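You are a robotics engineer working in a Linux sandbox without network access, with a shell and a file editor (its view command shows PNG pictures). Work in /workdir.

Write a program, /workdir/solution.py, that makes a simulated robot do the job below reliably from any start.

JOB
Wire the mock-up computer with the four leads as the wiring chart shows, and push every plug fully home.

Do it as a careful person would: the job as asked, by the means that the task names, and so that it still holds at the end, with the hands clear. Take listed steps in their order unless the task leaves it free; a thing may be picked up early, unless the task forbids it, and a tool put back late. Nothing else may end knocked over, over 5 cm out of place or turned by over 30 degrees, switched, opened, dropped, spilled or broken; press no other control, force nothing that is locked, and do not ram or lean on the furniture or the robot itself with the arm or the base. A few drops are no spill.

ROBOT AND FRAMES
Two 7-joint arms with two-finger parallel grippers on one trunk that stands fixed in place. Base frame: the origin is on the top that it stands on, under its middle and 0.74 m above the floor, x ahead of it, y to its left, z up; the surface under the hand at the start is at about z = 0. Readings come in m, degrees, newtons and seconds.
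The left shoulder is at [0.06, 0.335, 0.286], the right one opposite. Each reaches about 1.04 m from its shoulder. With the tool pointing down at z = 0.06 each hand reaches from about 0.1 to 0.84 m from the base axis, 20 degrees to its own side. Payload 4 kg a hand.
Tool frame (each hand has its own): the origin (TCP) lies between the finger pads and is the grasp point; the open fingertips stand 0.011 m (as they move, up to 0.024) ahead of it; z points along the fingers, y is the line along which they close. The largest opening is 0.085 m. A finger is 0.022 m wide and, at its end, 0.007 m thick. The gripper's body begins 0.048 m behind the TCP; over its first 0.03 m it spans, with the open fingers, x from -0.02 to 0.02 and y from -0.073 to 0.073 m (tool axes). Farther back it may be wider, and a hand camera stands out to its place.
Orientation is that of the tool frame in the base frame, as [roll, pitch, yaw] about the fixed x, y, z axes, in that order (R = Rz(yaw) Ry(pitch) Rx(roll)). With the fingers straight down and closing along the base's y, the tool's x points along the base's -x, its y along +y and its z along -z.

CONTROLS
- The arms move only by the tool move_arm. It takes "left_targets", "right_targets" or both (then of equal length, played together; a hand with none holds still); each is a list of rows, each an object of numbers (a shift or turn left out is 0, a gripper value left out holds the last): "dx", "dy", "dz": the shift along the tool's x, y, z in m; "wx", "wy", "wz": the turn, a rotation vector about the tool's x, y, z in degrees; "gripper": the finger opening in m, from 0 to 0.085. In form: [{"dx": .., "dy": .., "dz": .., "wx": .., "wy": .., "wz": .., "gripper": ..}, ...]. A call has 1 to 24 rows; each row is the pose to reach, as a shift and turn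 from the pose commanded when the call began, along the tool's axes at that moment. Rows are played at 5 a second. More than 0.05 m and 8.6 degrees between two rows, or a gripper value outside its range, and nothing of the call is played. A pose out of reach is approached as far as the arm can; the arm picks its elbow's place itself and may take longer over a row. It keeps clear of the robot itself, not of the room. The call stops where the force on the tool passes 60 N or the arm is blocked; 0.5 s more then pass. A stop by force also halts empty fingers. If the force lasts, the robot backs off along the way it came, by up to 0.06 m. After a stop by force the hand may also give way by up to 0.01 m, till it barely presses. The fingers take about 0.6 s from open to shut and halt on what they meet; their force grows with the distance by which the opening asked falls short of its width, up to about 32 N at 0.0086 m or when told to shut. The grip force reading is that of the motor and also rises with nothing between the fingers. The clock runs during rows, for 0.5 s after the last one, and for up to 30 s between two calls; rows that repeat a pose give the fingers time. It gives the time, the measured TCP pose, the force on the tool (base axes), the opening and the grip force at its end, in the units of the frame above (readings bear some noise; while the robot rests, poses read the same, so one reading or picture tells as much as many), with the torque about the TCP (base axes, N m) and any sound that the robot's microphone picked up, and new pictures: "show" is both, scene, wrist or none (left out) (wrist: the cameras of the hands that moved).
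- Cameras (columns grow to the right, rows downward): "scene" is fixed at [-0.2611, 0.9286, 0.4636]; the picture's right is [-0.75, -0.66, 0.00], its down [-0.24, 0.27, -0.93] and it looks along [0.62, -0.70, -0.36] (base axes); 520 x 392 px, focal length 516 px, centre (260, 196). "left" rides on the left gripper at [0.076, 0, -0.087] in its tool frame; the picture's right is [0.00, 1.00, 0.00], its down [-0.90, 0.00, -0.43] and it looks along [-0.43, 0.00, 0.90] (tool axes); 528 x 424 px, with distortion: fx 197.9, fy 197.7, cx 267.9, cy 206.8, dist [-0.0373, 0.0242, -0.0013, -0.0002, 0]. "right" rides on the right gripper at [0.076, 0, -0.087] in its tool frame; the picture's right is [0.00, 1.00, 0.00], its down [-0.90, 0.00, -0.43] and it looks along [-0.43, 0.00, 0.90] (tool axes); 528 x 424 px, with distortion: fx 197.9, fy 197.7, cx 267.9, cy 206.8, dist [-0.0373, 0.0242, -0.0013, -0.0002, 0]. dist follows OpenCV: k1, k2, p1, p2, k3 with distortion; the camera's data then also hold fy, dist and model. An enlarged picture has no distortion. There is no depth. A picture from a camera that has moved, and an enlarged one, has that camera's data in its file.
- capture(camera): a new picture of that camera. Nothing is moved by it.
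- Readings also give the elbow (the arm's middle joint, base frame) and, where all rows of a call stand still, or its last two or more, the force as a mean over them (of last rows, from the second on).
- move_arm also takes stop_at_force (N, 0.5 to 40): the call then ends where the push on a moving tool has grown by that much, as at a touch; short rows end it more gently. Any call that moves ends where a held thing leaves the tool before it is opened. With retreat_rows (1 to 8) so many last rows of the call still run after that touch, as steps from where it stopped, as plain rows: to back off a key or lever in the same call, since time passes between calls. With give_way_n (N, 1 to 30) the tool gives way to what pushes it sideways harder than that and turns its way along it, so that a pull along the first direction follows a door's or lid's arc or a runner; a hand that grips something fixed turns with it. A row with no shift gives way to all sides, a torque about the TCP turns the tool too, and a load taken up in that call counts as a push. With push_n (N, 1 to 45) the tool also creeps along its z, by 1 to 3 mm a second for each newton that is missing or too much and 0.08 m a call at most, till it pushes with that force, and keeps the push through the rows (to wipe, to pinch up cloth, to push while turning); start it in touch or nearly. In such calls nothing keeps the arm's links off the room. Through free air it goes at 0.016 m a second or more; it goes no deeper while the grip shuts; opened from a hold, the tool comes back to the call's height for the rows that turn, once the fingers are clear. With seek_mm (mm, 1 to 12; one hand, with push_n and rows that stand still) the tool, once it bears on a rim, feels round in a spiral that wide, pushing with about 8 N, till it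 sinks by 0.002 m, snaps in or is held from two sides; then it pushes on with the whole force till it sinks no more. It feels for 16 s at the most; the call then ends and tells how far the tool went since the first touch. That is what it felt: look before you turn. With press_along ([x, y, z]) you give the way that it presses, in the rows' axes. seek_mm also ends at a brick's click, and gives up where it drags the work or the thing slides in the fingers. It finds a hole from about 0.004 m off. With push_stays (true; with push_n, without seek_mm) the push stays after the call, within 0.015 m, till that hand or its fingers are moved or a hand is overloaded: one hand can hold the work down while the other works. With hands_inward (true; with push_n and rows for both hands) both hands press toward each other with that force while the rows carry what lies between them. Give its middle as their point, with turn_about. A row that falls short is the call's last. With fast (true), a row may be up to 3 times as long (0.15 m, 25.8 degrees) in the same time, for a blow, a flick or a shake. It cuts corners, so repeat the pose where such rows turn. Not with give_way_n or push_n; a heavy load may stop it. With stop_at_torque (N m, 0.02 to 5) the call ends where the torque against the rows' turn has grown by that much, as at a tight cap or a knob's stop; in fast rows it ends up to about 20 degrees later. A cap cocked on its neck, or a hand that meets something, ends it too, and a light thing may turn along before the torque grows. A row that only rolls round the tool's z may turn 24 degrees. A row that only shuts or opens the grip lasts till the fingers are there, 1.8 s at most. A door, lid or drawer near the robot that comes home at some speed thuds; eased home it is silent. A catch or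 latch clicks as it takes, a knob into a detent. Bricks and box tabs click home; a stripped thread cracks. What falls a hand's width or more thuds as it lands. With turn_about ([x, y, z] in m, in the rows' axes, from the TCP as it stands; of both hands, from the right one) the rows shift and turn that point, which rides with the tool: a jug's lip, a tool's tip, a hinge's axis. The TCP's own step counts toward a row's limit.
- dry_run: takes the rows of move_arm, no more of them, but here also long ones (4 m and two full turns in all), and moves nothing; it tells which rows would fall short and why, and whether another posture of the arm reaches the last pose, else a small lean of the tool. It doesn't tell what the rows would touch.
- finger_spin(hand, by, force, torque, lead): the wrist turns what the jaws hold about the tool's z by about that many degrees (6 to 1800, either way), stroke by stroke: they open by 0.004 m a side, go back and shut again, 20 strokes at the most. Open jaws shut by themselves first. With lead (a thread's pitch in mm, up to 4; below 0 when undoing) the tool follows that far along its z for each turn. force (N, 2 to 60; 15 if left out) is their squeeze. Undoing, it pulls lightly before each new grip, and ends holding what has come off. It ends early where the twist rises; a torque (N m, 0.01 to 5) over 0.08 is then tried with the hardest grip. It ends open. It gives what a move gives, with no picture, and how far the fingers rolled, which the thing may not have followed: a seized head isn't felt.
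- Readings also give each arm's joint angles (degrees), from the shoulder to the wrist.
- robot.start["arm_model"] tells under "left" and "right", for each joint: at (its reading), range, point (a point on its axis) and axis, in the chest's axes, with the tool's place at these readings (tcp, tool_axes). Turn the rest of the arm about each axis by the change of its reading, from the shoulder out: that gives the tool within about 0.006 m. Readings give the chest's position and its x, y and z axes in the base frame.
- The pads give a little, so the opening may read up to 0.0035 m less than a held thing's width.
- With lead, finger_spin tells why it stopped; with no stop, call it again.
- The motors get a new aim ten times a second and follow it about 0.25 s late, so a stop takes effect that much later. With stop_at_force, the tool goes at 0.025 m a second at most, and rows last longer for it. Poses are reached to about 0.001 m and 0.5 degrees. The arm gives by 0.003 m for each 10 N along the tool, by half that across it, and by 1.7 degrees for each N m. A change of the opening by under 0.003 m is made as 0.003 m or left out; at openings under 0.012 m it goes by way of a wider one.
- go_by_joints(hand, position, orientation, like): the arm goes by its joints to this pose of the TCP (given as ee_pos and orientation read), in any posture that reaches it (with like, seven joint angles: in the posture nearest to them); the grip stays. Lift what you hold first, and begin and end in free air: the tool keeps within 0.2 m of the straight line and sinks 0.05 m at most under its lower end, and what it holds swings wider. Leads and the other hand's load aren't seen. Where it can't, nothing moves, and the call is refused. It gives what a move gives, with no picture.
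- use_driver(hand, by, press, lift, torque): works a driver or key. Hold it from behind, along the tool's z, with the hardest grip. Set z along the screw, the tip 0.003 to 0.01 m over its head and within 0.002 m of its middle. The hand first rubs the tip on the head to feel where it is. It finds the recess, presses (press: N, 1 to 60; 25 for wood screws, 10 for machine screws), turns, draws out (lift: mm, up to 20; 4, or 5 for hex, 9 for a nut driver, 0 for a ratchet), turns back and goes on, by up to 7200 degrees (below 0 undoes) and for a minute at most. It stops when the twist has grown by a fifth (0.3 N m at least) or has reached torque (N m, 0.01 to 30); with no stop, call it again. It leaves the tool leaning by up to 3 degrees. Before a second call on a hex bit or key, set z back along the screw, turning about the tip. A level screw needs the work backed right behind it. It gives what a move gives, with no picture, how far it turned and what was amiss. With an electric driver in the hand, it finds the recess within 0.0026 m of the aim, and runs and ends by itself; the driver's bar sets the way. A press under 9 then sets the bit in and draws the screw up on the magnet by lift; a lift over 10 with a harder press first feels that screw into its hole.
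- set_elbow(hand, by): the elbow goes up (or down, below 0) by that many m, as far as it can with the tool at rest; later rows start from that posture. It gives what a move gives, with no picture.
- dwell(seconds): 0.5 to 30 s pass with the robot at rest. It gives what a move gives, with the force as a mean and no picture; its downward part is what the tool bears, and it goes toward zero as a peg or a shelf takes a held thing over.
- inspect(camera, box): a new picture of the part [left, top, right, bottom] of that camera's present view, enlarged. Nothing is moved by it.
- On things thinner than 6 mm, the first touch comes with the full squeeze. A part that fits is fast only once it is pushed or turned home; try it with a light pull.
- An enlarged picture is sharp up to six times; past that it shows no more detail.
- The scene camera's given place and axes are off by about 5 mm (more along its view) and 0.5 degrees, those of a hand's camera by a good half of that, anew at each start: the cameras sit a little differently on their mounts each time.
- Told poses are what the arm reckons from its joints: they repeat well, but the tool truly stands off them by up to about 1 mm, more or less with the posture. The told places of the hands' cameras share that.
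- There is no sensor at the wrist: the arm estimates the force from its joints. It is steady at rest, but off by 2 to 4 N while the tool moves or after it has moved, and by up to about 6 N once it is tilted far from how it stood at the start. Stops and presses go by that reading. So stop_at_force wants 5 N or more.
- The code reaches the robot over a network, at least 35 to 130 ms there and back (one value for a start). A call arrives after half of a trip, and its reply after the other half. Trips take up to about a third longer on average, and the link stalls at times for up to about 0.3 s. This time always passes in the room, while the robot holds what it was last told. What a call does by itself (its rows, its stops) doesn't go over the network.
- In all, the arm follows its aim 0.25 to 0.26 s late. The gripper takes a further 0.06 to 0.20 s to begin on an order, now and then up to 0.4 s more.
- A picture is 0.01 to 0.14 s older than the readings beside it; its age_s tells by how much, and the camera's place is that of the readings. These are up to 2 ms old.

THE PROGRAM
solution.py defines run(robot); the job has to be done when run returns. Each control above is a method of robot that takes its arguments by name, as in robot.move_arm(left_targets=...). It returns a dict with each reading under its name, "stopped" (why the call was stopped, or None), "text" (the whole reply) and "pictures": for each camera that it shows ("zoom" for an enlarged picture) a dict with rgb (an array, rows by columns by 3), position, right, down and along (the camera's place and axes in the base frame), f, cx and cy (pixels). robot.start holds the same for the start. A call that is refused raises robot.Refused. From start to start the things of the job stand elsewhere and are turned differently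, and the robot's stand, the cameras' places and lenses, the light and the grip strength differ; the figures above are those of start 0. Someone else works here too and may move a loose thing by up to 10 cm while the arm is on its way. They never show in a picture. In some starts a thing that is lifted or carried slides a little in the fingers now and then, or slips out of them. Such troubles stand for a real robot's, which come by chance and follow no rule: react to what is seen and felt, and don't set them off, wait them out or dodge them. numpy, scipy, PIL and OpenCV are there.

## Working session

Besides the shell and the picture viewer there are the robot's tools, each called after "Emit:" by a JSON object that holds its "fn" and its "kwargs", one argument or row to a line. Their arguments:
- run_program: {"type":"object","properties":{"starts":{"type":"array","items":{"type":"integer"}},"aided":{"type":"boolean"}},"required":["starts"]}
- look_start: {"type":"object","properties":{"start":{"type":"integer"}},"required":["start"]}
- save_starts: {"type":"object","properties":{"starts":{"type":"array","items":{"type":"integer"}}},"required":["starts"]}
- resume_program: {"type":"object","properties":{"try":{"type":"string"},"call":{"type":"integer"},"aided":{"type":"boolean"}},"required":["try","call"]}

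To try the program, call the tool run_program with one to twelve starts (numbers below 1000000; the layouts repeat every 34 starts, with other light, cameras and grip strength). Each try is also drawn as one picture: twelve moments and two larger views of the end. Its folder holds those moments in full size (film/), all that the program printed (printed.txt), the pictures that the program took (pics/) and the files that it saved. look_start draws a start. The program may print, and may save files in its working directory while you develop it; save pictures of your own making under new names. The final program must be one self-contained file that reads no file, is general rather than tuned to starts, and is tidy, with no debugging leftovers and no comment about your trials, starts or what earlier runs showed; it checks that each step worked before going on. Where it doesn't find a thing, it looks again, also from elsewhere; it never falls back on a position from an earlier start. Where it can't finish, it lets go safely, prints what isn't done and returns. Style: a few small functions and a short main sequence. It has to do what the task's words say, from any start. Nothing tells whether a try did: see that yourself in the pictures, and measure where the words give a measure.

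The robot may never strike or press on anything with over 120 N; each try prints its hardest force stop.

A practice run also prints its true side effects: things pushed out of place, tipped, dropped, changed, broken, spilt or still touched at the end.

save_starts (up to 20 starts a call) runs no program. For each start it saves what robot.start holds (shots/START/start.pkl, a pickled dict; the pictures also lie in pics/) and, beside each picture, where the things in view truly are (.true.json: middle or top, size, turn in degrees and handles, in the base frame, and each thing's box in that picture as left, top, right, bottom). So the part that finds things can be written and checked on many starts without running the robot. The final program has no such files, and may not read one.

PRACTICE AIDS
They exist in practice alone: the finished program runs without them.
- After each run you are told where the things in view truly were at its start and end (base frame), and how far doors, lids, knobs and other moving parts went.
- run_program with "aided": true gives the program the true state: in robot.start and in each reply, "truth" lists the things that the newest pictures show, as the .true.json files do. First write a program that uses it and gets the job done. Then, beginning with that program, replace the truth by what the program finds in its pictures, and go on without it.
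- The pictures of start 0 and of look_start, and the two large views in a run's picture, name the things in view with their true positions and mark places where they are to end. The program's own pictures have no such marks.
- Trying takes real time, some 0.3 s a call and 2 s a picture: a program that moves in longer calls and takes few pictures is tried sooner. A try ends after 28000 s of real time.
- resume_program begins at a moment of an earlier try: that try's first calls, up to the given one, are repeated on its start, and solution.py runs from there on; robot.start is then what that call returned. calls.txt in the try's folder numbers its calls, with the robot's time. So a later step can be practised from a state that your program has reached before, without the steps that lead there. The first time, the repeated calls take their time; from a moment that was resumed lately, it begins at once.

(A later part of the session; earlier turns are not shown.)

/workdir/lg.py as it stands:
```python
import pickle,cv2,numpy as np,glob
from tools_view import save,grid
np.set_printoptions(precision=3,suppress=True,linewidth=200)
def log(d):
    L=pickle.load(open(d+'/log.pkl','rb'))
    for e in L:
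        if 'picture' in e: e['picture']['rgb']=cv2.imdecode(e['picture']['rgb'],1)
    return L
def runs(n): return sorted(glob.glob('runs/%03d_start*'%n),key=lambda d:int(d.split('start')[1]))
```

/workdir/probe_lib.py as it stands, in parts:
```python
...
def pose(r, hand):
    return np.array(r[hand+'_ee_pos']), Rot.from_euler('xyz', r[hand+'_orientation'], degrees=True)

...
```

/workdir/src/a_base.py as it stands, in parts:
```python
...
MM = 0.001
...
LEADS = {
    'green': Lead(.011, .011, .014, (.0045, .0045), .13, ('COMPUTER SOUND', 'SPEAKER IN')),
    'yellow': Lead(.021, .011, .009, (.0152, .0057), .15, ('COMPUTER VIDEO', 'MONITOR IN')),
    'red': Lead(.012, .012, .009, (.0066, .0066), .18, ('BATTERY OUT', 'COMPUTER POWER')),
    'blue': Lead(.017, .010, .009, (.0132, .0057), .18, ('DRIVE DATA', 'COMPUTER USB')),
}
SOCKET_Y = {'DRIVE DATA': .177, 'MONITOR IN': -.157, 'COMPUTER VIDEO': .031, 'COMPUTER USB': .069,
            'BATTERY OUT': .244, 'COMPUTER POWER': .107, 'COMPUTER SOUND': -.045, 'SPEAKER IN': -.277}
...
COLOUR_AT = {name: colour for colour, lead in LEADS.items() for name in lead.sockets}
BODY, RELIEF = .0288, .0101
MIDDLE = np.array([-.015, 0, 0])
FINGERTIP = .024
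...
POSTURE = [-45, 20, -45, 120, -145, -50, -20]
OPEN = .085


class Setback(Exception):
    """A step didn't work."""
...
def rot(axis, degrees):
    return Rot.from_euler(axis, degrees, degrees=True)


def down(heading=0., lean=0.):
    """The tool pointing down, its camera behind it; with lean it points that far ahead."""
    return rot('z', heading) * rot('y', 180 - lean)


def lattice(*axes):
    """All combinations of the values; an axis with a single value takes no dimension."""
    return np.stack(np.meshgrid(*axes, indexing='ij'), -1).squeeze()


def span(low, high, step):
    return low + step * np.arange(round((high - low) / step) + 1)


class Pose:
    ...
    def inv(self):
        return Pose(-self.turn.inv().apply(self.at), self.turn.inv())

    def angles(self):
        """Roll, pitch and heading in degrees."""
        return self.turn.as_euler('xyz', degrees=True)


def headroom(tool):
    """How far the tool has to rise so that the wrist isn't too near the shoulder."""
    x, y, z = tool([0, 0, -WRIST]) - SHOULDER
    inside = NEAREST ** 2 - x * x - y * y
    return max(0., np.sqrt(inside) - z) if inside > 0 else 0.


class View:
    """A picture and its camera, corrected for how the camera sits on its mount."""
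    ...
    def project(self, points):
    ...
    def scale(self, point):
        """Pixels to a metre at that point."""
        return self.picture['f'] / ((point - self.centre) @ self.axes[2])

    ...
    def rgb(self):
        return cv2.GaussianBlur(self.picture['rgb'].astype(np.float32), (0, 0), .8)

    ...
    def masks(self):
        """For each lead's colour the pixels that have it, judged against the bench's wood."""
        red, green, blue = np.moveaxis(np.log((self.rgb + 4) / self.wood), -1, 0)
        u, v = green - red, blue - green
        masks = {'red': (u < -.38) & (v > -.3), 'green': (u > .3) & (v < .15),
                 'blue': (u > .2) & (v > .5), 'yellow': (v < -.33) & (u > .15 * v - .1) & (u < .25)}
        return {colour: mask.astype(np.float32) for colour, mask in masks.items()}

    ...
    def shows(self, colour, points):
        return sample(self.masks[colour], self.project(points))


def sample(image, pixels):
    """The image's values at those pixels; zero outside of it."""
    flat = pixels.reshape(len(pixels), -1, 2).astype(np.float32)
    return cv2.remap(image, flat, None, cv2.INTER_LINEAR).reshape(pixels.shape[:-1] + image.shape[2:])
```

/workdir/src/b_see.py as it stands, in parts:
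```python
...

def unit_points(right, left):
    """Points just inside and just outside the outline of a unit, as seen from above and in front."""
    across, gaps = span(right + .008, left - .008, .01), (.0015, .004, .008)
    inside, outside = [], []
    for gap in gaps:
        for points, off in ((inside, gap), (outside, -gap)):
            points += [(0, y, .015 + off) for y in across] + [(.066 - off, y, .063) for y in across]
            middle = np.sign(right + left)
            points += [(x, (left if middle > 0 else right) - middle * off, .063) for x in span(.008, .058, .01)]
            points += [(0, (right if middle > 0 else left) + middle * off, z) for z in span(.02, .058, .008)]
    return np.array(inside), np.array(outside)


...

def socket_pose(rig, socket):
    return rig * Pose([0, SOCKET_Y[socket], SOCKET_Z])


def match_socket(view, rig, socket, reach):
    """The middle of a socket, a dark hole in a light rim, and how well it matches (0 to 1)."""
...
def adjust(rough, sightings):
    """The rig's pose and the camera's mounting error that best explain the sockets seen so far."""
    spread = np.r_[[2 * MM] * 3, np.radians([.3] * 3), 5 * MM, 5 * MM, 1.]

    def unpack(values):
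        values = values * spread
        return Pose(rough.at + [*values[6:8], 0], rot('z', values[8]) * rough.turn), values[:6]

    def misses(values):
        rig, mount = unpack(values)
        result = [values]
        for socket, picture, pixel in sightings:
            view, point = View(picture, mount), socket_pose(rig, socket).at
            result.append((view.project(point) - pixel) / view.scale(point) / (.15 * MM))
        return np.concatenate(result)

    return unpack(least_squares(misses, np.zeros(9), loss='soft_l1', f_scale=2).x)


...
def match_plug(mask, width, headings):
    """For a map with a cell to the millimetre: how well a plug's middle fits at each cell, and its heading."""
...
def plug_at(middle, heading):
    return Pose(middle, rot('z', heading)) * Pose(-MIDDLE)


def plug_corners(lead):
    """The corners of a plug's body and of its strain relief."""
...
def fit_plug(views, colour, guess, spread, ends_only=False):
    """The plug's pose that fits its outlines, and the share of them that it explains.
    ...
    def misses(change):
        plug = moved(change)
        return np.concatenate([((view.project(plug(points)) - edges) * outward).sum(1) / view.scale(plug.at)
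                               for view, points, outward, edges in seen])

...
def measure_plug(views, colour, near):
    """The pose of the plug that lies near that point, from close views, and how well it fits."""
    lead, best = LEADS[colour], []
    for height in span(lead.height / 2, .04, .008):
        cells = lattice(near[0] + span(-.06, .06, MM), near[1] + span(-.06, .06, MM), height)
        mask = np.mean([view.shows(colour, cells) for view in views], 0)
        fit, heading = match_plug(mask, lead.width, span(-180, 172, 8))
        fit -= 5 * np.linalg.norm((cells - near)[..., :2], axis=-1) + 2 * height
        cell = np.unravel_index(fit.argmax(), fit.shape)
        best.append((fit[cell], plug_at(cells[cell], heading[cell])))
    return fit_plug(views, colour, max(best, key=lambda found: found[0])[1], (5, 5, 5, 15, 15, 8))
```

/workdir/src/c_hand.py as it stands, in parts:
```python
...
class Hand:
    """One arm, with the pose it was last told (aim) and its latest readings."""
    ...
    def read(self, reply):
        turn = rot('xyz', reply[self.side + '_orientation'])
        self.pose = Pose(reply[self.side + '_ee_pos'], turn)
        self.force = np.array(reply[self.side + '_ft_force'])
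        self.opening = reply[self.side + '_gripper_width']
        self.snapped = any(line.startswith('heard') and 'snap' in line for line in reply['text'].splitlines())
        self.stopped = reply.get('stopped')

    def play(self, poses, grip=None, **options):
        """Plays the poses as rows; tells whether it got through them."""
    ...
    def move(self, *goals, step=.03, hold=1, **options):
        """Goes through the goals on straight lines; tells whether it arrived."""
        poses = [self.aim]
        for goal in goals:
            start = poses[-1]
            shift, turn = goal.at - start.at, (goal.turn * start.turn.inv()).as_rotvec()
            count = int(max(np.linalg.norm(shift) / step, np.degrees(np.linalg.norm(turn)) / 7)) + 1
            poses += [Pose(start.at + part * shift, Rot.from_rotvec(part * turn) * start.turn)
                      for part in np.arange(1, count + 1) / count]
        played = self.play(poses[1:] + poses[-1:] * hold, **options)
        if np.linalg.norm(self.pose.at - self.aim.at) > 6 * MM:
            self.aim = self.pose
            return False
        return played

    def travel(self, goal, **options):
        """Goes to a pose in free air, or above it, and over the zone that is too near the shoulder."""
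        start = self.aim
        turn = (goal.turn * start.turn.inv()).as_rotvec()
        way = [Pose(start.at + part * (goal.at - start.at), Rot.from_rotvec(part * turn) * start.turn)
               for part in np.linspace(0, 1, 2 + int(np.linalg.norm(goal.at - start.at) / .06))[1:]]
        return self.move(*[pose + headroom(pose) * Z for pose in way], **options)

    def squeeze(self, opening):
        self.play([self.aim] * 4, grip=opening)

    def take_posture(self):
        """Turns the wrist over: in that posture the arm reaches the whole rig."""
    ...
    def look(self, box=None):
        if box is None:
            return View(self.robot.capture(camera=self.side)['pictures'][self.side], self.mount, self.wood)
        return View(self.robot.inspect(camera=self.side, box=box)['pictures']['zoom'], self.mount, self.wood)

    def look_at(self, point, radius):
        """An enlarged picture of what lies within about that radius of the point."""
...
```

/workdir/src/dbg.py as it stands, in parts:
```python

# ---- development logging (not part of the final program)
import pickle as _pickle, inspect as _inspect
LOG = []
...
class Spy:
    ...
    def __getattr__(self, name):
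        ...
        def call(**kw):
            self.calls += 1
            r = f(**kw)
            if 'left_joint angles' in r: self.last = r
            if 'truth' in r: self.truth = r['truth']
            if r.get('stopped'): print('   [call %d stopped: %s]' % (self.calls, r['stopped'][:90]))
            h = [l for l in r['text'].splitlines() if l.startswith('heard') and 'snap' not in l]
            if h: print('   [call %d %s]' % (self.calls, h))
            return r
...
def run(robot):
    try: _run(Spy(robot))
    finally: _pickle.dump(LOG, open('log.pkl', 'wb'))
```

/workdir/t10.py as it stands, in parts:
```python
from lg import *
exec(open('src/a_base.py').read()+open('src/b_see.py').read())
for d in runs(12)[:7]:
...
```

```bash
cd /workdir && python - <<'EOF'
s=open('src/b_see.py').read()
a=s.index('def unit_points'); b=s.index('def socket_pose')
s=s[:a]+'''def unit_rim(inner, outer, inset):
    """Points that far inside the bottom, the back and the outer edge of a unit at the end of the rig."""
    across = np.linspace(inner, outer, 9)[1:-1]
    return ([(0, y, .02 + inset) for y in across] + [(.065 - inset, y, .063) for y in across]
            + [(x, outer - np.sign(outer) * inset, .063) for x in span(.008, .058, .01)])


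def match_rig(view, near, reach, step):
    """The rig's pose that best fits its blue battery and its green speaker, and how well (0 to 1)."""
    places = near + lattice(span(-reach[0], reach[0], step), span(-reach[1], reach[1], step), 0).reshape(-1, 1, 3)
    fit = 1
    for colour, edges in (('blue', (.222, .305)), ('green', (-.244, -.309))):
        contrast = [np.sign(inset) * view.shows(colour, places + unit_rim(*edges, inset * MM)).mean(1)
                    for inset in (-12, -8, -4, -1.5, 1.5, 4, 8, 12)]
        fit = fit * np.sqrt(np.clip(2 * np.mean(contrast, 0), 0, 1))
    return Pose(places[fit.argmax(), 0]), fit.max()


'''+s[b:]
s=s.replace("spread = np.r_[[2 * MM] * 3, np.radians([.3] * 3), 5 * MM, 5 * MM, 1.]","spread = np.r_[2 * MM, 2 * MM, 4 * MM, np.radians([.3] * 3), 6 * MM, 6 * MM, 1.]")
s=s.replace("(5, 5, 5, 15, 15, 8))","(5, 5, 5, 5, 15, 8))")
s+='''def cable_points(views, colour, plug):
    """For each colour, points on the cables around the plug, at the height where the views agree on them."""
    middle = plug([-.04, 0, 0])
    cells = lattice(middle[0] + span(-.06, .06, 2 * MM), middle[1] + span(-.06, .06, 2 * MM), span(-.008, .046, 2 * MM))
    pixels, hidden = [view.project(cells) for view in views], []
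    for view, at in zip(views, pixels):
        shape = np.zeros(view.rgb.shape[:2], np.float32)
        for corners in plug_corners(LEADS[colour]):
            cv2.fillConvexPoly(shape, cv2.convexHull(np.int32(view.project(plug(corners)).round())), 1)
        margin = 2 * round(1.5 * MM * view.scale(plug.at)) + 1
        hidden.append(sample(cv2.dilate(shape, np.ones((margin, margin))), at) > .5)
    points = {}
    for other in LEADS:
        seen = np.array([sample(view.masks[other], at) > .5 for view, at in zip(views, pixels)])
        if other == colour:
            seen &= ~np.array(hidden)
        solid = (seen | hidden).all(0) & (seen.sum(0) >= 2)
        found = solid.sum(2) >= 2
        points[other] = (cells * solid[..., None]).sum(2)[found] / solid.sum(2)[found, None]
        points[other][points[other][:, 2] < 6 * MM, 2] = CABLE / 2
    return points


def follow_cable(points, plug):
    """Poses along the first stretch of a plug's own cable."""
    here, ahead = plug([-BODY - RELIEF, 0, 0]), plug.turn.apply(X)
    for _ in range(7):
        guess = here - 8 * MM * ahead
        near = points[np.linalg.norm((points - guess)[:, :2], axis=1) < 6 * MM]
        found = near.mean(0) if len(near) >= 4 else guess
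        ahead = ahead + (here - found) * [1, 1, 0] / (8 * MM)
        here, ahead = found, ahead / np.linalg.norm(ahead)
        if len(near) >= 4:
            yield Pose(here, rot('z', np.degrees(np.arctan2(ahead[1], ahead[0]))))


'''
open('src/b_see.py','w').write(s)
s=open('src/a_base.py').read()
s=s.replace("BODY, RELIEF = .0288, .0101","BODY, RELIEF, CABLE = .0288, .0101, .004")
s=s.replace("OPEN = .085\n","OPEN, STANDOFF = .085, .035\n")
open('src/a_base.py','w').write(s)
s=open('src/c_hand.py').read()
a=s.index("        played = self.play(poses[1:]"); b=s.index("    def travel")
s=s[:a]+'''        if not self.play(poses[1:] + poses[-1:] * hold, **options):
            return False
        miss = self.aim.inv() * self.pose
        if np.linalg.norm(miss.at) > 7 * MM or miss.turn.magnitude() > np.radians(4):
            return False
        self.aim = self.pose
        return True

'''+s[b:]
open('src/c_hand.py','w').write(s)
EOF
cat > src/d_job.py <<'EOF'
# ---------------------------------------------------------------- looking around

def find_rig(hand):
    """The rig's rough pose, from above."""
    for y in (.2, .35, .05):
        hand.travel(Pose([.32, y, .36], down(lean=12)))
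        view = hand.look()
        bench = lattice(span(.25, .34, .005), span(.07, .35, .005), 0)
        hand.wood = view.wood = np.median(sample(view.rgb, view.project(bench)), (0, 1))
        rig, fit = match_rig(view, [.43, .2, 0], (.14, .32), 4 * MM)
        if fit > .2:
            hand.travel(Pose(rig([-.09, 0, .27]), down()))
            rig, fit = match_rig(hand.look(), rig.at, (.025, .025), MM)
        if fit > .3:
            yield rig


def measure_rig(hand):
    """The rig's exact pose from close views of its sockets, which also calibrate the camera."""
    stations = ((0, .10, .06), (-30, .05, .07), (30, .05, .07), (0, .01, .07))
    for rough in find_rig(hand):
        rig, sightings, hand.mount = rough, [], np.zeros(6)
        for socket, (heading, back, up) in zip(SOCKET_Y, stations[:1] + stations * 2):
            middle = socket_pose(rig, socket).at
            hand.travel(Pose(middle, down(heading)) * Pose([back, 0, -up]))
            view = hand.look_at(middle, .03)
            found, fit = match_socket(view, rig, socket, .014 if len(sightings) < 2 else .005)
            note('socket', socket, (found - middle) * 1000, round(fit, 2))
            if fit > .8:
                sightings.append((socket, view.picture, view.project(found)))
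                rig, hand.mount = adjust(rough, sightings)
        note('rig', rough.at, rig.at * 1000, rig.angles(), hand.mount[:3] * 1000, np.degrees(hand.mount[3:]))
        if len(sightings) >= 6:
            return rig
    raise Setback('the rig was not found')


def under_loop(colour, points, margin):
    """Whether points (rig's frame) lie in or by the loop that this lead makes once it is wired."""
    left, right = (SOCKET_Y[socket] for socket in LEADS[colour].sockets)
    across = np.abs(points[..., 1] - (left + right) / 2) / ((left - right) / 2 + margin)
    back = np.clip(-points[..., 0] - .04, 0, None) / (LEADS[colour].loop - .04 + margin)
    return across ** 1.7 + back ** 1.7 < 1


class Bench:
    """A map of the leads in front of the rig, and the loose plugs in it (rig's frame)."""
    SPINE = np.array([[.009, 0, 0], MIDDLE, [-BODY, 0, 0]])

    def __init__(self, hand, rig, wired, shift):
        self.rig, self.wired = rig, wired
        self.cells = lattice(span(-.33, -.012, MM), span(-.42, .42, MM), .007)
        views = []
        for side in (1, -1):
            hand.travel(Pose(rig(shift + [-.10, side * .17, .25]), down()), grip=OPEN)
            hand.aim = hand.pose
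            views.append(hand.look_at(rig([-.15, side * .19, 0]), .2))
        self.maps = {colour: np.where(self.cells[..., 1] > 0, *(view.shows(colour, rig(self.cells)) for view in views))
                     for colour in LEADS}
        self.plugs = {colour: self.find_plugs(colour) for colour in LEADS}

    def find_plugs(self, colour):
        wanted, plugs = len(set(LEADS[colour].sockets) - self.wired), []
        if wanted:
            fit, heading = match_plug(self.maps[colour], LEADS[colour].width, span(-180, 170, 10))
            fit[self.cells[..., 0] > -.022] = 0
        while len(plugs) < wanted and fit.max() > .4:
            cell = np.unravel_index(fit.argmax(), fit.shape)
            plugs.append(plug_at(self.cells[cell], heading[cell]))
            note('   seen', colour, self.cells[cell][:2], heading[cell], round(float(fit.max()), 2))
            for x in (-.015, -.03):
                fit[np.linalg.norm(self.cells - plugs[-1]([x, 0, 0]), axis=-1) < .014] = 0
        return sorted(plugs, key=lambda plug: -plug(MIDDLE)[1])

    def in_the_way(self, colour):
        """The other leads' loose plugs that this lead would cover."""
        return [(other, plug) for other in LEADS if other != colour for plug in self.plugs[other]
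                if under_loop(colour, plug(self.SPINE), .015).any()]

    def free_spot(self, colour, plug, heading, held):
        """The nearest pose for that plug, with that heading, where nothing covers it now or later."""
        start, lead = plug(MIDDLE), LEADS[colour]
        spots = lattice(span(-.25, -.06, .01), span(-.29, .30, .01), lead.height / 2).reshape(-1, 3)
        shape = plug_at(np.zeros(3), heading)
        cost = np.linalg.norm(spots - start, axis=1)
        for other in LEADS:
            earlier = list(LEADS).index(other) < list(LEADS).index(colour)
            if other != colour and (earlier or self.wired & set(LEADS[other].sockets)):
                cost += .5 * under_loop(other, spots[:, None] + shape(self.SPINE), .035).any(1)
            for place in (neighbour(MIDDLE) for neighbour in self.plugs[other]):
                if other != colour or np.linalg.norm(place - start) > .012:
                    gap = np.linalg.norm(spots - place, axis=1)
                    cost += 20 * np.clip(.05 - gap, 0, None)
                    if other == colour:
                        cost += (gap > .25) + .1 * ((spots[:, 1] - place[1]) * np.sign(start[1] - place[1]) < .03)
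        for socket in self.wired & set(lead.sockets):
            cost += np.linalg.norm(spots - [-.02, SOCKET_Y[socket], 0], axis=1) > .27
        others = np.float32(sum(self.maps[other] for other in LEADS if other != colour))
        footprint = spots[:, None] + shape(lattice(span(-.035, .01, 3 * MM), span(-.021, .021, 3 * MM), 0).reshape(-1, 3))
        cost += .6 * sample(others, (footprint - self.cells[0, 0])[..., 1::-1] / MM).mean(1)
        poses = [self.rig * (shape + spot) for spot in spots]
        cost += [(headroom(pose * held.inv()) > 0) + .3 * (np.hypot(*pose(MIDDLE)[:2]) < .21)
                 + .1 * (headroom(pose * Pose([-.015, 0, .02], down(lean=-12))) > 0) for pose in poses]
        return poses[cost.argmin()]


def look_closely(hand, colour, plug):
    """The plug's exact pose and the cables around it, from three views."""
    middle, views = plug([-.03, 0, 0]) * [1, 1, 0], []
    for station in ([-.02, .05, .2], [-.11, 0, .2], [-.02, -.05, .2]):
        hand.travel(Pose(middle + station - down().apply(hand.camera.at), down()))
        views.append(hand.look_at(middle, .06))
    plug, fit = measure_plug(views, colour, plug(MIDDLE))
    note('  close', colour, plug.at * 1000, plug.angles(), round(fit, 2))
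    if fit < .45:
        raise Setback(f'the {colour} plug is not where it was seen')
    return plug, cable_points(views, colour, plug)


# ---------------------------------------------------------------- picking up and putting down

Grasp = namedtuple('Grasp', 'cost tool held width opening direct')


def hits_rig(rig, tool, opening):
    corners = np.r_[lattice((-.011, .011), (-.007 - opening / 2, .007 + opening / 2), (FINGERTIP, -.01)).reshape(-1, 3),
                    lattice((-.02, .02), (-.06, .06), -.045).reshape(-1, 3),
                    lattice((-.04, .10), (-.04, .04), -.08).reshape(-1, 3)]
    x, _, z = (rig.inv() * tool)(corners).T
    return ((x > -.016) & (z < .018) | (x > -.003) & (z < .067) | (x > .035) & (z < .14)).any()


def plan_grasp(rig, colour, plug, cables, socket, by_cable):
    """The best grasp: on the body, fit for plugging in if possible, else on a free stretch of the cable."""
    lead, grasps = LEADS[colour], []
    plug = Pose(plug.at, rot('xyz', plug.angles() * [0, 1, 1]))
    holds = [(plug * Pose(MIDDLE), lead.width, 10 * by_cable)]
    holds += [(hold, CABLE, 4 + .2 * index) for index, hold in enumerate(follow_cable(cables[colour], plug))]
    for (hold, width, cost), lean, about, raised in product(holds, range(-36, 37, 4), (0, 180), (0, 1)):
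        on_body, opening = width > CABLE, width + 8 * MM
        slope = np.radians(lean)
        depth = (lead.height / 2 - (3 + 2 * raised) * MM if on_body else 2 * MM) - .011 * abs(np.sin(slope))
        back = np.clip(-.029 * np.tan(slope), 0, .009) * (about == 0)
        tool = hold * Pose([-back, 0, -depth], down(about, lean)) * Pose([0, 0, -FINGERTIP])
        tool += Z * max(0, MM - tool([[.011, 0, FINGERTIP], [-.011, 0, FINGERTIP]])[:, 2].min())
        heading = (hold.angles()[2] + about + 180) % 360 - 180
        if not -165 < heading < min(100, 95 + 100 * tool.at[1]) or headroom(tool) or hits_rig(rig, tool, opening):
            continue
        held = tool.inv() * plug
        direct = bool(socket and on_body and about == 0 and -18 < lean < 10
                      and not headroom(tool_for(rig, socket, held, STANDOFF)))
        x, y, z = tool.inv()(np.concatenate([cables[c] for c in LEADS if on_body or c != colour])).T
        touched = (np.abs(x) < .012) & (np.abs(y) < opening / 2 + 6 * MM) & (z < FINGERTIP + CABLE / 2)
        cost += .5 * touched.sum() + .02 * abs(lean) + .3 * raised + about / 180 + 2 * (not direct)
        grasps.append(Grasp(cost, tool, held, width, opening, direct))
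    if not grasps:
        raise Setback(f'the {colour} plug is out of reach')
    return min(grasps, key=lambda grasp: grasp.cost)


def take(hand, grasp):
    tool = grasp.tool
    above = tool + .015 * Z
    if not (hand.travel(tool + .09 * Z, grip=grasp.opening) and hand.move(above) and hand.move(above)):
        raise Setback('the hand did not get over the plug')
    hand.move(tool, step=5 * MM, stop_at_force=8)
    if hand.pose.at[2] - tool.at[2] > 2.5 * MM:
        raise Setback('something is in the way of the fingers')
    held = hand.pose.inv() * tool * grasp.held
    hand.squeeze(0)
    note('  took', round(hand.opening * 1000, 1), (held.at - grasp.held.at) * 1000)
    if not holding(hand, grasp.width):
        raise Setback('the fingers did not close on the plug')
    return Pose(held.at * [1, 0, 1] + grasp.held.at * Y, grasp.held.turn)


def holding(hand, width):
    return -3 * MM < hand.opening - width < 2 * MM


def put_down(hand, spot, held, lift):
    """Carries what the hand holds to the spot, that far above the bench, and lowers it."""
    tool = spot * held.inv()
    hand.move(Pose(hand.pose.at + Z * max(0, tool.at[2] + lift - hand.pose.at[2]), hand.pose.turn))
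    hand.travel(tool + lift * Z)
    hand.move(tool + min(lift, .015) * Z)
    hand.move(tool + MM * Z, step=5 * MM, stop_at_force=8)


def let_go(hand):
    """Opens the fingers a little and rises clear."""
    hand.squeeze(min(OPEN, hand.opening + 8 * MM))
    hand.move(hand.pose + Z * np.clip(.13 - hand.pose.at[2], 0, None))


def set_aside(hand, bench, colour, plug, grasp):
    """Moves a plug to where it can be picked up well: lifted by its body, or dragged by its cable."""
    held = take(hand, grasp)
    plug = bench.rig.inv() * plug
    heading, lift = plug.angles()[2], 4 * MM
    if grasp.width > CABLE:
        backwards = grasp.held.turn.apply(X)[0] > 0
        heading, lift = 30 if backwards else np.clip(heading, -30, 30), .06
    spot = bench.free_spot(colour, plug, heading, held)
    note('  aside', colour, (bench.rig.inv() * spot)(MIDDLE), heading, lift)
    put_down(hand, spot, held, lift)
    let_go(hand)


# ---------------------------------------------------------------- plugging in

def tool_for(rig, socket, held, gap):
    """The tool's pose with the held plug's tip that far in front of the socket."""
    return socket_pose(rig, socket) * Pose([-gap - LEADS[COLOUR_AT[socket]].tip, 0, 0]) * held.inv()


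def check_hold(hand, colour, held):
    """Where the plug sits in the fingers now: it may have slid."""
    if not holding(hand, LEADS[colour].width):
        raise Setback(f'the {colour} plug slipped out')
    expected = hand.pose * held
    views = [hand.look_at(expected(MIDDLE), .028)]
    firm, firm_fit = fit_plug(views, colour, expected, (1.5, 1.5, .3, .3, 1, 1.5), ends_only=True)
    slid, slid_fit = fit_plug(views, colour, expected, (5, 1.5, 3, .5, 10, 1.5), ends_only=True)
    for name, p, f in (('firm', firm, firm_fit), ('slid', slid, slid_fit)): note('  ', name, (expected.inv() * p).at * 1000, (expected.inv() * p).angles(), round(f, 2))
    plug = slid if slid_fit > firm_fit + .12 else firm
    if max(firm_fit, slid_fit) < .5 or (expected.inv() * plug).turn.magnitude() > np.radians(20):
        raise Setback(f'the {colour} plug sits badly in the fingers')
    return hand.pose.inv() * plug


def push(hand, touch, inward, tip):
    """Pushes the plug in from just before the touching pose; tells whether it went home.

    The arm gives under the load, so each step turns the tool back and yields to side forces."""
    home, side = False, np.zeros(3)
    for _ in range(24):
        turn = touch.turn * hand.pose.turn.inv() * hand.aim.turn
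        if not hand.play([Pose(hand.aim.at + 2.5 * MM * inward + .2 * MM * side, turn)] * 2):
            break
        load, depth = -hand.force @ inward, (hand.pose.at - touch.at) @ inward
        side = (hand.force + load * inward) * (load > 5)
        trace.append((round(depth * 1000, 1), round(load), *side[1:].round().astype(int).tolist()))
        home = hand.snapped or (depth > tip - 2 * MM and load > 28)
        if home or load > (34 if depth > 2 * MM else 20):
            break
    note('   push', home, ' '.join('%s/%s(%s,%s)' % t for t in trace)); trace.clear()
    hand.move(hand.pose)
    return home


def plug_in(hand, rig, socket, held):
    """Aims the held plug at the socket and pushes it home, feeling around the aim if it misses."""
    colour, inward = COLOUR_AT[socket], rig.turn.apply(X)
    for offset in ((0, 0), (0, 1.8), (0, -1.8), (1.5, 0), (-1.5, 0), (0, 3.6), (0, -3.6)):
        hand.move(tool_for(rig, socket, held, STANDOFF))
        held = check_hold(hand, colour, held)
        if not hand.move(tool_for(rig, socket, held, .008)):
            raise Setback(f'the hand did not get to {socket}')
        middle = socket_pose(rig, socket).at
        found, fit = match_socket(hand.look_at(middle, .025), rig, socket, 2.5 * MM)
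        note('   aim', offset, (found - middle) * 1000, round(fit, 2))
        touch = tool_for(rig, socket, held, 0) + (found - middle) * (fit > .8) + np.r_[0, offset] * MM
        hand.move(touch + -4 * MM * inward)
        hand.move(touch + -1.5 * MM * inward)
        if push(hand, touch, inward, LEADS[colour].tip):
            return let_go(hand)
    raise Setback(f'the {colour} plug does not go into {socket}')


def is_home(hand, rig, socket):
    """Looks whether the socket's plug is fully home; one that stands out is pushed in again."""
    colour, seat = COLOUR_AT[socket], socket_pose(rig, socket)
    for again in (True, True, False):
        hand.travel(Pose(seat([-.025, 0, .085]), down()), grip=.05)
        plug, fit = fit_plug([hand.look_at(seat(MIDDLE), .035)], colour, seat * Pose([-2 * MM, 0, 0]), (4, 1, .3, 1, 2, 3))
        note('  home?', socket, (seat.inv() * plug).at * 1000, (seat.inv() * plug).angles(), round(fit, 2))
        if fit < .4:
            return False
        if (seat.inv() * plug).at[0] > -2.8 * MM:
            return True
        if again:
            width = LEADS[colour].width
            tool = plug * Pose([-.017, 0, .021], down(lean=-4))
            plug_in(hand, rig, socket, take(hand, Grasp(0, tool, tool.inv() * plug, width, width + 8 * MM, True)))
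    return False


def connect(hand, bench, socket, plug, grasp):
    """Takes the plug to its socket. The first plug of a lead goes sideways first, so the other trails in the open."""
    rig, colour = bench.rig, COLOUR_AT[socket]
    held = take(hand, grasp)
    ready = tool_for(rig, socket, held, STANDOFF) + .05 * Z
    lifted = hand.pose + .07 * Z
    way = [ready]
    if not bench.wired & set(LEADS[colour].sockets):
        way.insert(0, ready + X * min(0, lifted.at[0] - ready.at[0]))
    try:
        if not (hand.move(lifted) and all(hand.travel(pose) for pose in way)):
            raise Setback(f'the {colour} plug did not get to {socket}')
        plug_in(hand, rig, socket, held)
    except Setback:
        if hand.opening > 2 * MM:
            hand.move(hand.pose + rig.turn.apply(X) * min(0, -.06 - rig.inv()(hand.pose.at)[0]))
            put_down(hand, bench.free_spot(colour, rig.inv() * plug, 0, held), held, .07)
        raise


# ---------------------------------------------------------------- the job

def choose_end(bench, colour):
    """The plug to take and its socket. A lead's first plug moves away from its second, so it doesn't kink."""
    sockets = [socket for socket in LEADS[colour].sockets if socket not in bench.wired]
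    plugs = bench.plugs[colour]
    if not plugs:
        raise Setback(f'no loose {colour} plug is in sight')
    if len(plugs) == 1:
        return plugs[0], min(sockets, key=lambda socket: abs(SOCKET_Y[socket] - plugs[0].at[1]))
    room = [SOCKET_Y[sockets[0]] - plugs[1].at[1], plugs[0].at[1] - SOCKET_Y[sockets[1]]]
    end = np.argmin(room) if min(room) > .06 else np.argmax(room)
    return plugs[end], sockets[end]


def work_on(hand, rig, wired, colour, setbacks, moves):
    """One step for this lead: a plug is moved out of its way, laid ready, or plugged in."""
    shift = np.array([(0, 0, 0), (-.05, .06, .03), (-.05, -.06, .03)][setbacks[colour] % 3])
    bench = Bench(hand, rig, wired, shift)
    plug, socket = choose_end(bench, colour)
    for other, blocking in bench.in_the_way(colour):
        if moves[other] < 5:
            colour, plug, socket = other, blocking, None
            break
    note('==', colour, socket, 'call', hand.robot.calls, 't', hand.robot.last['time'])
    moves[colour] += socket is None
    plug, cables = look_closely(hand, colour, rig * plug)
    grasp = plan_grasp(rig, colour, plug, cables, socket, by_cable=setbacks[colour] % 3 == 2)
    note('  grasp', round(grasp.cost, 2), grasp.width, grasp.direct, grasp.tool.at * 1000, grasp.tool.angles())
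    if not grasp.direct:
        return set_aside(hand, bench, colour, plug, grasp)
    connect(hand, bench, socket, plug, grasp)
    if not is_home(hand, rig, socket):
        raise Setback(f'the {colour} plug did not stay in {socket}')
    wired.add(socket)


def wire(hand, rig, wired):
    """Works through the leads, putting off one that gives trouble, and checks every plug at the end."""
    setbacks, moves = Counter(), Counter()
    for _ in range(50):
        unfinished = [colour for colour, lead in LEADS.items() if not wired >= set(lead.sockets)]
        colour = min(unfinished, key=lambda colour: setbacks[colour] // 4, default=None)
        try:
            if unfinished:
                work_on(hand, rig, wired, colour, setbacks, moves)
            if len(wired) == len(SOCKET_Y):
                wired -= {socket for socket in sorted(wired, key=SOCKET_Y.get) if not is_home(hand, rig, socket)}
        except Setback as setback:
            print(f'Trying again: {setback}.')
            setbacks[colour] += 1
            let_go(hand)
        else:
            if len(wired) == len(SOCKET_Y):
                return


def run(robot):
    hand, wired = Hand(robot, 'left'), set()
    try:
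        Hand(robot, 'right').move(Pose([.25, -.5, .42], down(-40)))
        hand.take_posture()
        wire(hand, measure_rig(hand), wired)
    except (Setback, robot.Refused) as trouble:
        print(f'Giving up: {trouble}.')
        let_go(hand)
    hand.travel(Pose([.3, hand.pose.at[1], .3], down()), grip=OPEN)
    missing = [socket for socket in SOCKET_Y if socket not in wired]
    print('Not done: no plug is home in ' + ', '.join(missing) + '.' if missing else 'All eight plugs are home.')
EOF
cat >> src/dbg.py <<'EOF'
trace = []
def note(*a):
    print(*[np.round(x, 3 if np.abs(x).max() < 1 else 1) if isinstance(x, np.ndarray) else x for x in a])
EOF
python - <<'EOF'
s=open('/workdir/src/dbg.py').read()
s=s.replace("    finally: _pickle.dump(LOG, open('log.pkl', 'wb'))","    finally: _pickle.dump(LOG, open('log.pkl', 'wb')); open('notes.txt', 'w').write('\\n'.join(NOTES))")
s=s.replace("    print(*[np.round(x, 3 if np.abs(x).max() < 1 else 1) if isinstance(x, np.ndarray) else x for x in a])","    NOTES.append(' '.join(' '.join(str(np.round(x, 3 if np.abs(x).max() < 1 else 1) if isinstance(x, np.ndarray) else x).split()) for x in a))\nNOTES = []\n_print = print\ndef print(*a):\n    note(*a); _print(*a)")
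s=s.replace("print('   [call %d stopped","note('   [call %d stopped").replace("print('   [call %d %s]'","note('   [call %d %s]'")
open('/workdir/src/dbg.py','w').write(s)
EOF
cat > build.sh <<'EOF'
cd /workdir && cat src/a_base.py src/b_see.py src/c_hand.py src/d_job.py src/dbg.py > solution.py && python -c "import ast;ast.parse(open('solution.py').read())"
EOF
sh build.sh; cat > t9.py <<'EOF'
from lg import *
import time,sys
def run(r):0
src=open('solution.py').read().split('# ---- development')[0]; exec(src); note=print
for d in runs(12):
    L=log(d); t=[t for e in L for t in e['truth'] if 'chart' in t['name']][0]; O=np.array(t['centre'])*[1,1,0]-[.178,0,0]
    v=View(L[0]['picture'],np.zeros(6)); wood=np.median(sample(v.rgb,v.project(lattice(span(.25,.34,.005),span(.07,.35,.005),0))),(0,1)); v.wood=wood
    t0=time.time(); rig,g=match_rig(v,[.43,.2,0],(.14,.32),.004); t1=time.time()
    rig2,g2=match_rig(View(L[1]['picture'],np.zeros(6),wood),rig.at,(.025,.025),.001)
    print(d,(rig.at-O)[:2]*1000,round(g,2),(rig2.at-O)[:2]*1000,round(g2,2),round(t1-t0,1),round(time.time()-t1,1))
    C=[e for e in L if e['tag']=='close']
    for i in range(0,len(C),3):
        vs=[View(e['picture'],np.zeros(6),wood) for e in C[i:i+3]]; p=vs[1].centre+[.1,0,0]
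        tp=min([t for t in C[i]['truth'] if 'plug' in t['name']],key=lambda t:np.linalg.norm((t['centre']-p)[:2])); c=tp['name'].split()[0]
        P,g=measure_plug(vs,c,np.array(tp['centre'])); t0=time.time(); cp=cable_points(vs,c,P); G=plan_grasp(Pose(O),c,P,cp,LEADS[c].sockets[0],False)
        print('   ',c,{k:(len(v),int((v[:,2]>.003).sum())) for k,v in cp.items() if len(v)},round(G.cost,2),G.width,G.direct,G.tool.at,G.tool.angles().round(),round(time.time()-t0,1))
EOF
python t9.py
```

```text
runs/012_start1 [2. 1.] 0.6 [ 2. -2.] 0.59 0.8 0.1
    yellow {'yellow': (23, 16), 'red': (89, 64)} 0.0 0.021 True [0.321 0.557 0.029] [180.  -1. 154.] 0.2
runs/012_start2 [-6. -3.] 0.48 [-7. -2.] 0.57 0.7 0.1
    yellow {'yellow': (185, 155)} 0.32 0.021 True [0.257 0.24  0.033] [ 180.  -14. -144.] 0.2
runs/012_start4 [-0.  1.] 0.59 [1. 2.] 0.55 0.7 0.1
    green {'green': (63, 39), 'red': (143, 56)} 0.0 0.011 True [0.337 0.222 0.025] [-180.   -0. -174.] 0.2
    yellow {'yellow': (54, 26)} 0.0 0.021 True [0.365 0.445 0.025] [180.   1. 156.] 0.2
    blue {'blue': (31, 11)} 0.0 0.017 True [0.416 0.127 0.026] [-180.    1.  163.] 0.2
runs/012_start14 [-0. -1.] 0.66 [ 3. -3.] 0.7 0.5 0.1
    yellow {'yellow': (56, 56)} 0.0 0.021 True [0.382 0.407 0.033] [180.   0. 173.] 0.2
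    blue {'green': (74, 74), 'blue': (191, 159)} 0.0 0.017 True [0.332 0.049 0.034] [ 180.   -0. -163.] 0.2
runs/012_start15 [-0.  1.] 0.49 [-2.  4.] 0.55 0.5 0.1
    yellow {'yellow': (55, 26)} 0.0 0.021 True [0.247 0.546 0.025] [-180.   -1.  157.] 0.2
    red {'red': (87, 36)} 0.0 0.012 True [0.308 0.443 0.025] [-180.   -0. -172.] 0.1
runs/012_start24 [ 2. -3.] 0.64 [ 3. -1.] 0.74 0.6 0.1
    green {'green': (24, 23)} 0.0 0.011 True [0.33  0.038 0.028] [-180.   -1.  179.] 0.2
    yellow {'yellow': (197, 143)} 0.32 0.021 True [0.254 0.232 0.03 ] [-180.  -17. -143.] 0.2
    blue {'blue': (173, 102)} 0.0 0.017 True [ 0.286 -0.093  0.028] [-180.    0. -161.] 0.3
runs/012_start25 [4. 3.] 0.56 [5. 3.] 0.74 0.7 0.1
    green {'green': (38, 37), 'red': (156, 84)} 0.32 0.011 True [0.221 0.249 0.032] [ 180.  -16. -179.] 0.1
    yellow {'yellow': (198, 142)} 0.16 0.021 True [0.279 0.411 0.031] [-180.   -8. -161.] 0.2
    red {'green': (16, 8), 'yellow': (176, 144), 'red': (126, 88)} 0.16 0.012 True [0.281 0.299 0.03 ] [-180.   -9. -167.] 0.2
    blue {'blue': (182, 117)} 0.08 0.017 True [0.281 0.058 0.03 ] [-180.   -3. -159.] 0.2
runs/012_start33 [-5. 11.] 0.69 [-6. 11.] 0.75 0.7 0.1
    yellow {'yellow': (162, 69)} 0.0 0.021 True [0.351 0.239 0.025] [ 180.   -0. -166.] 0.2
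```

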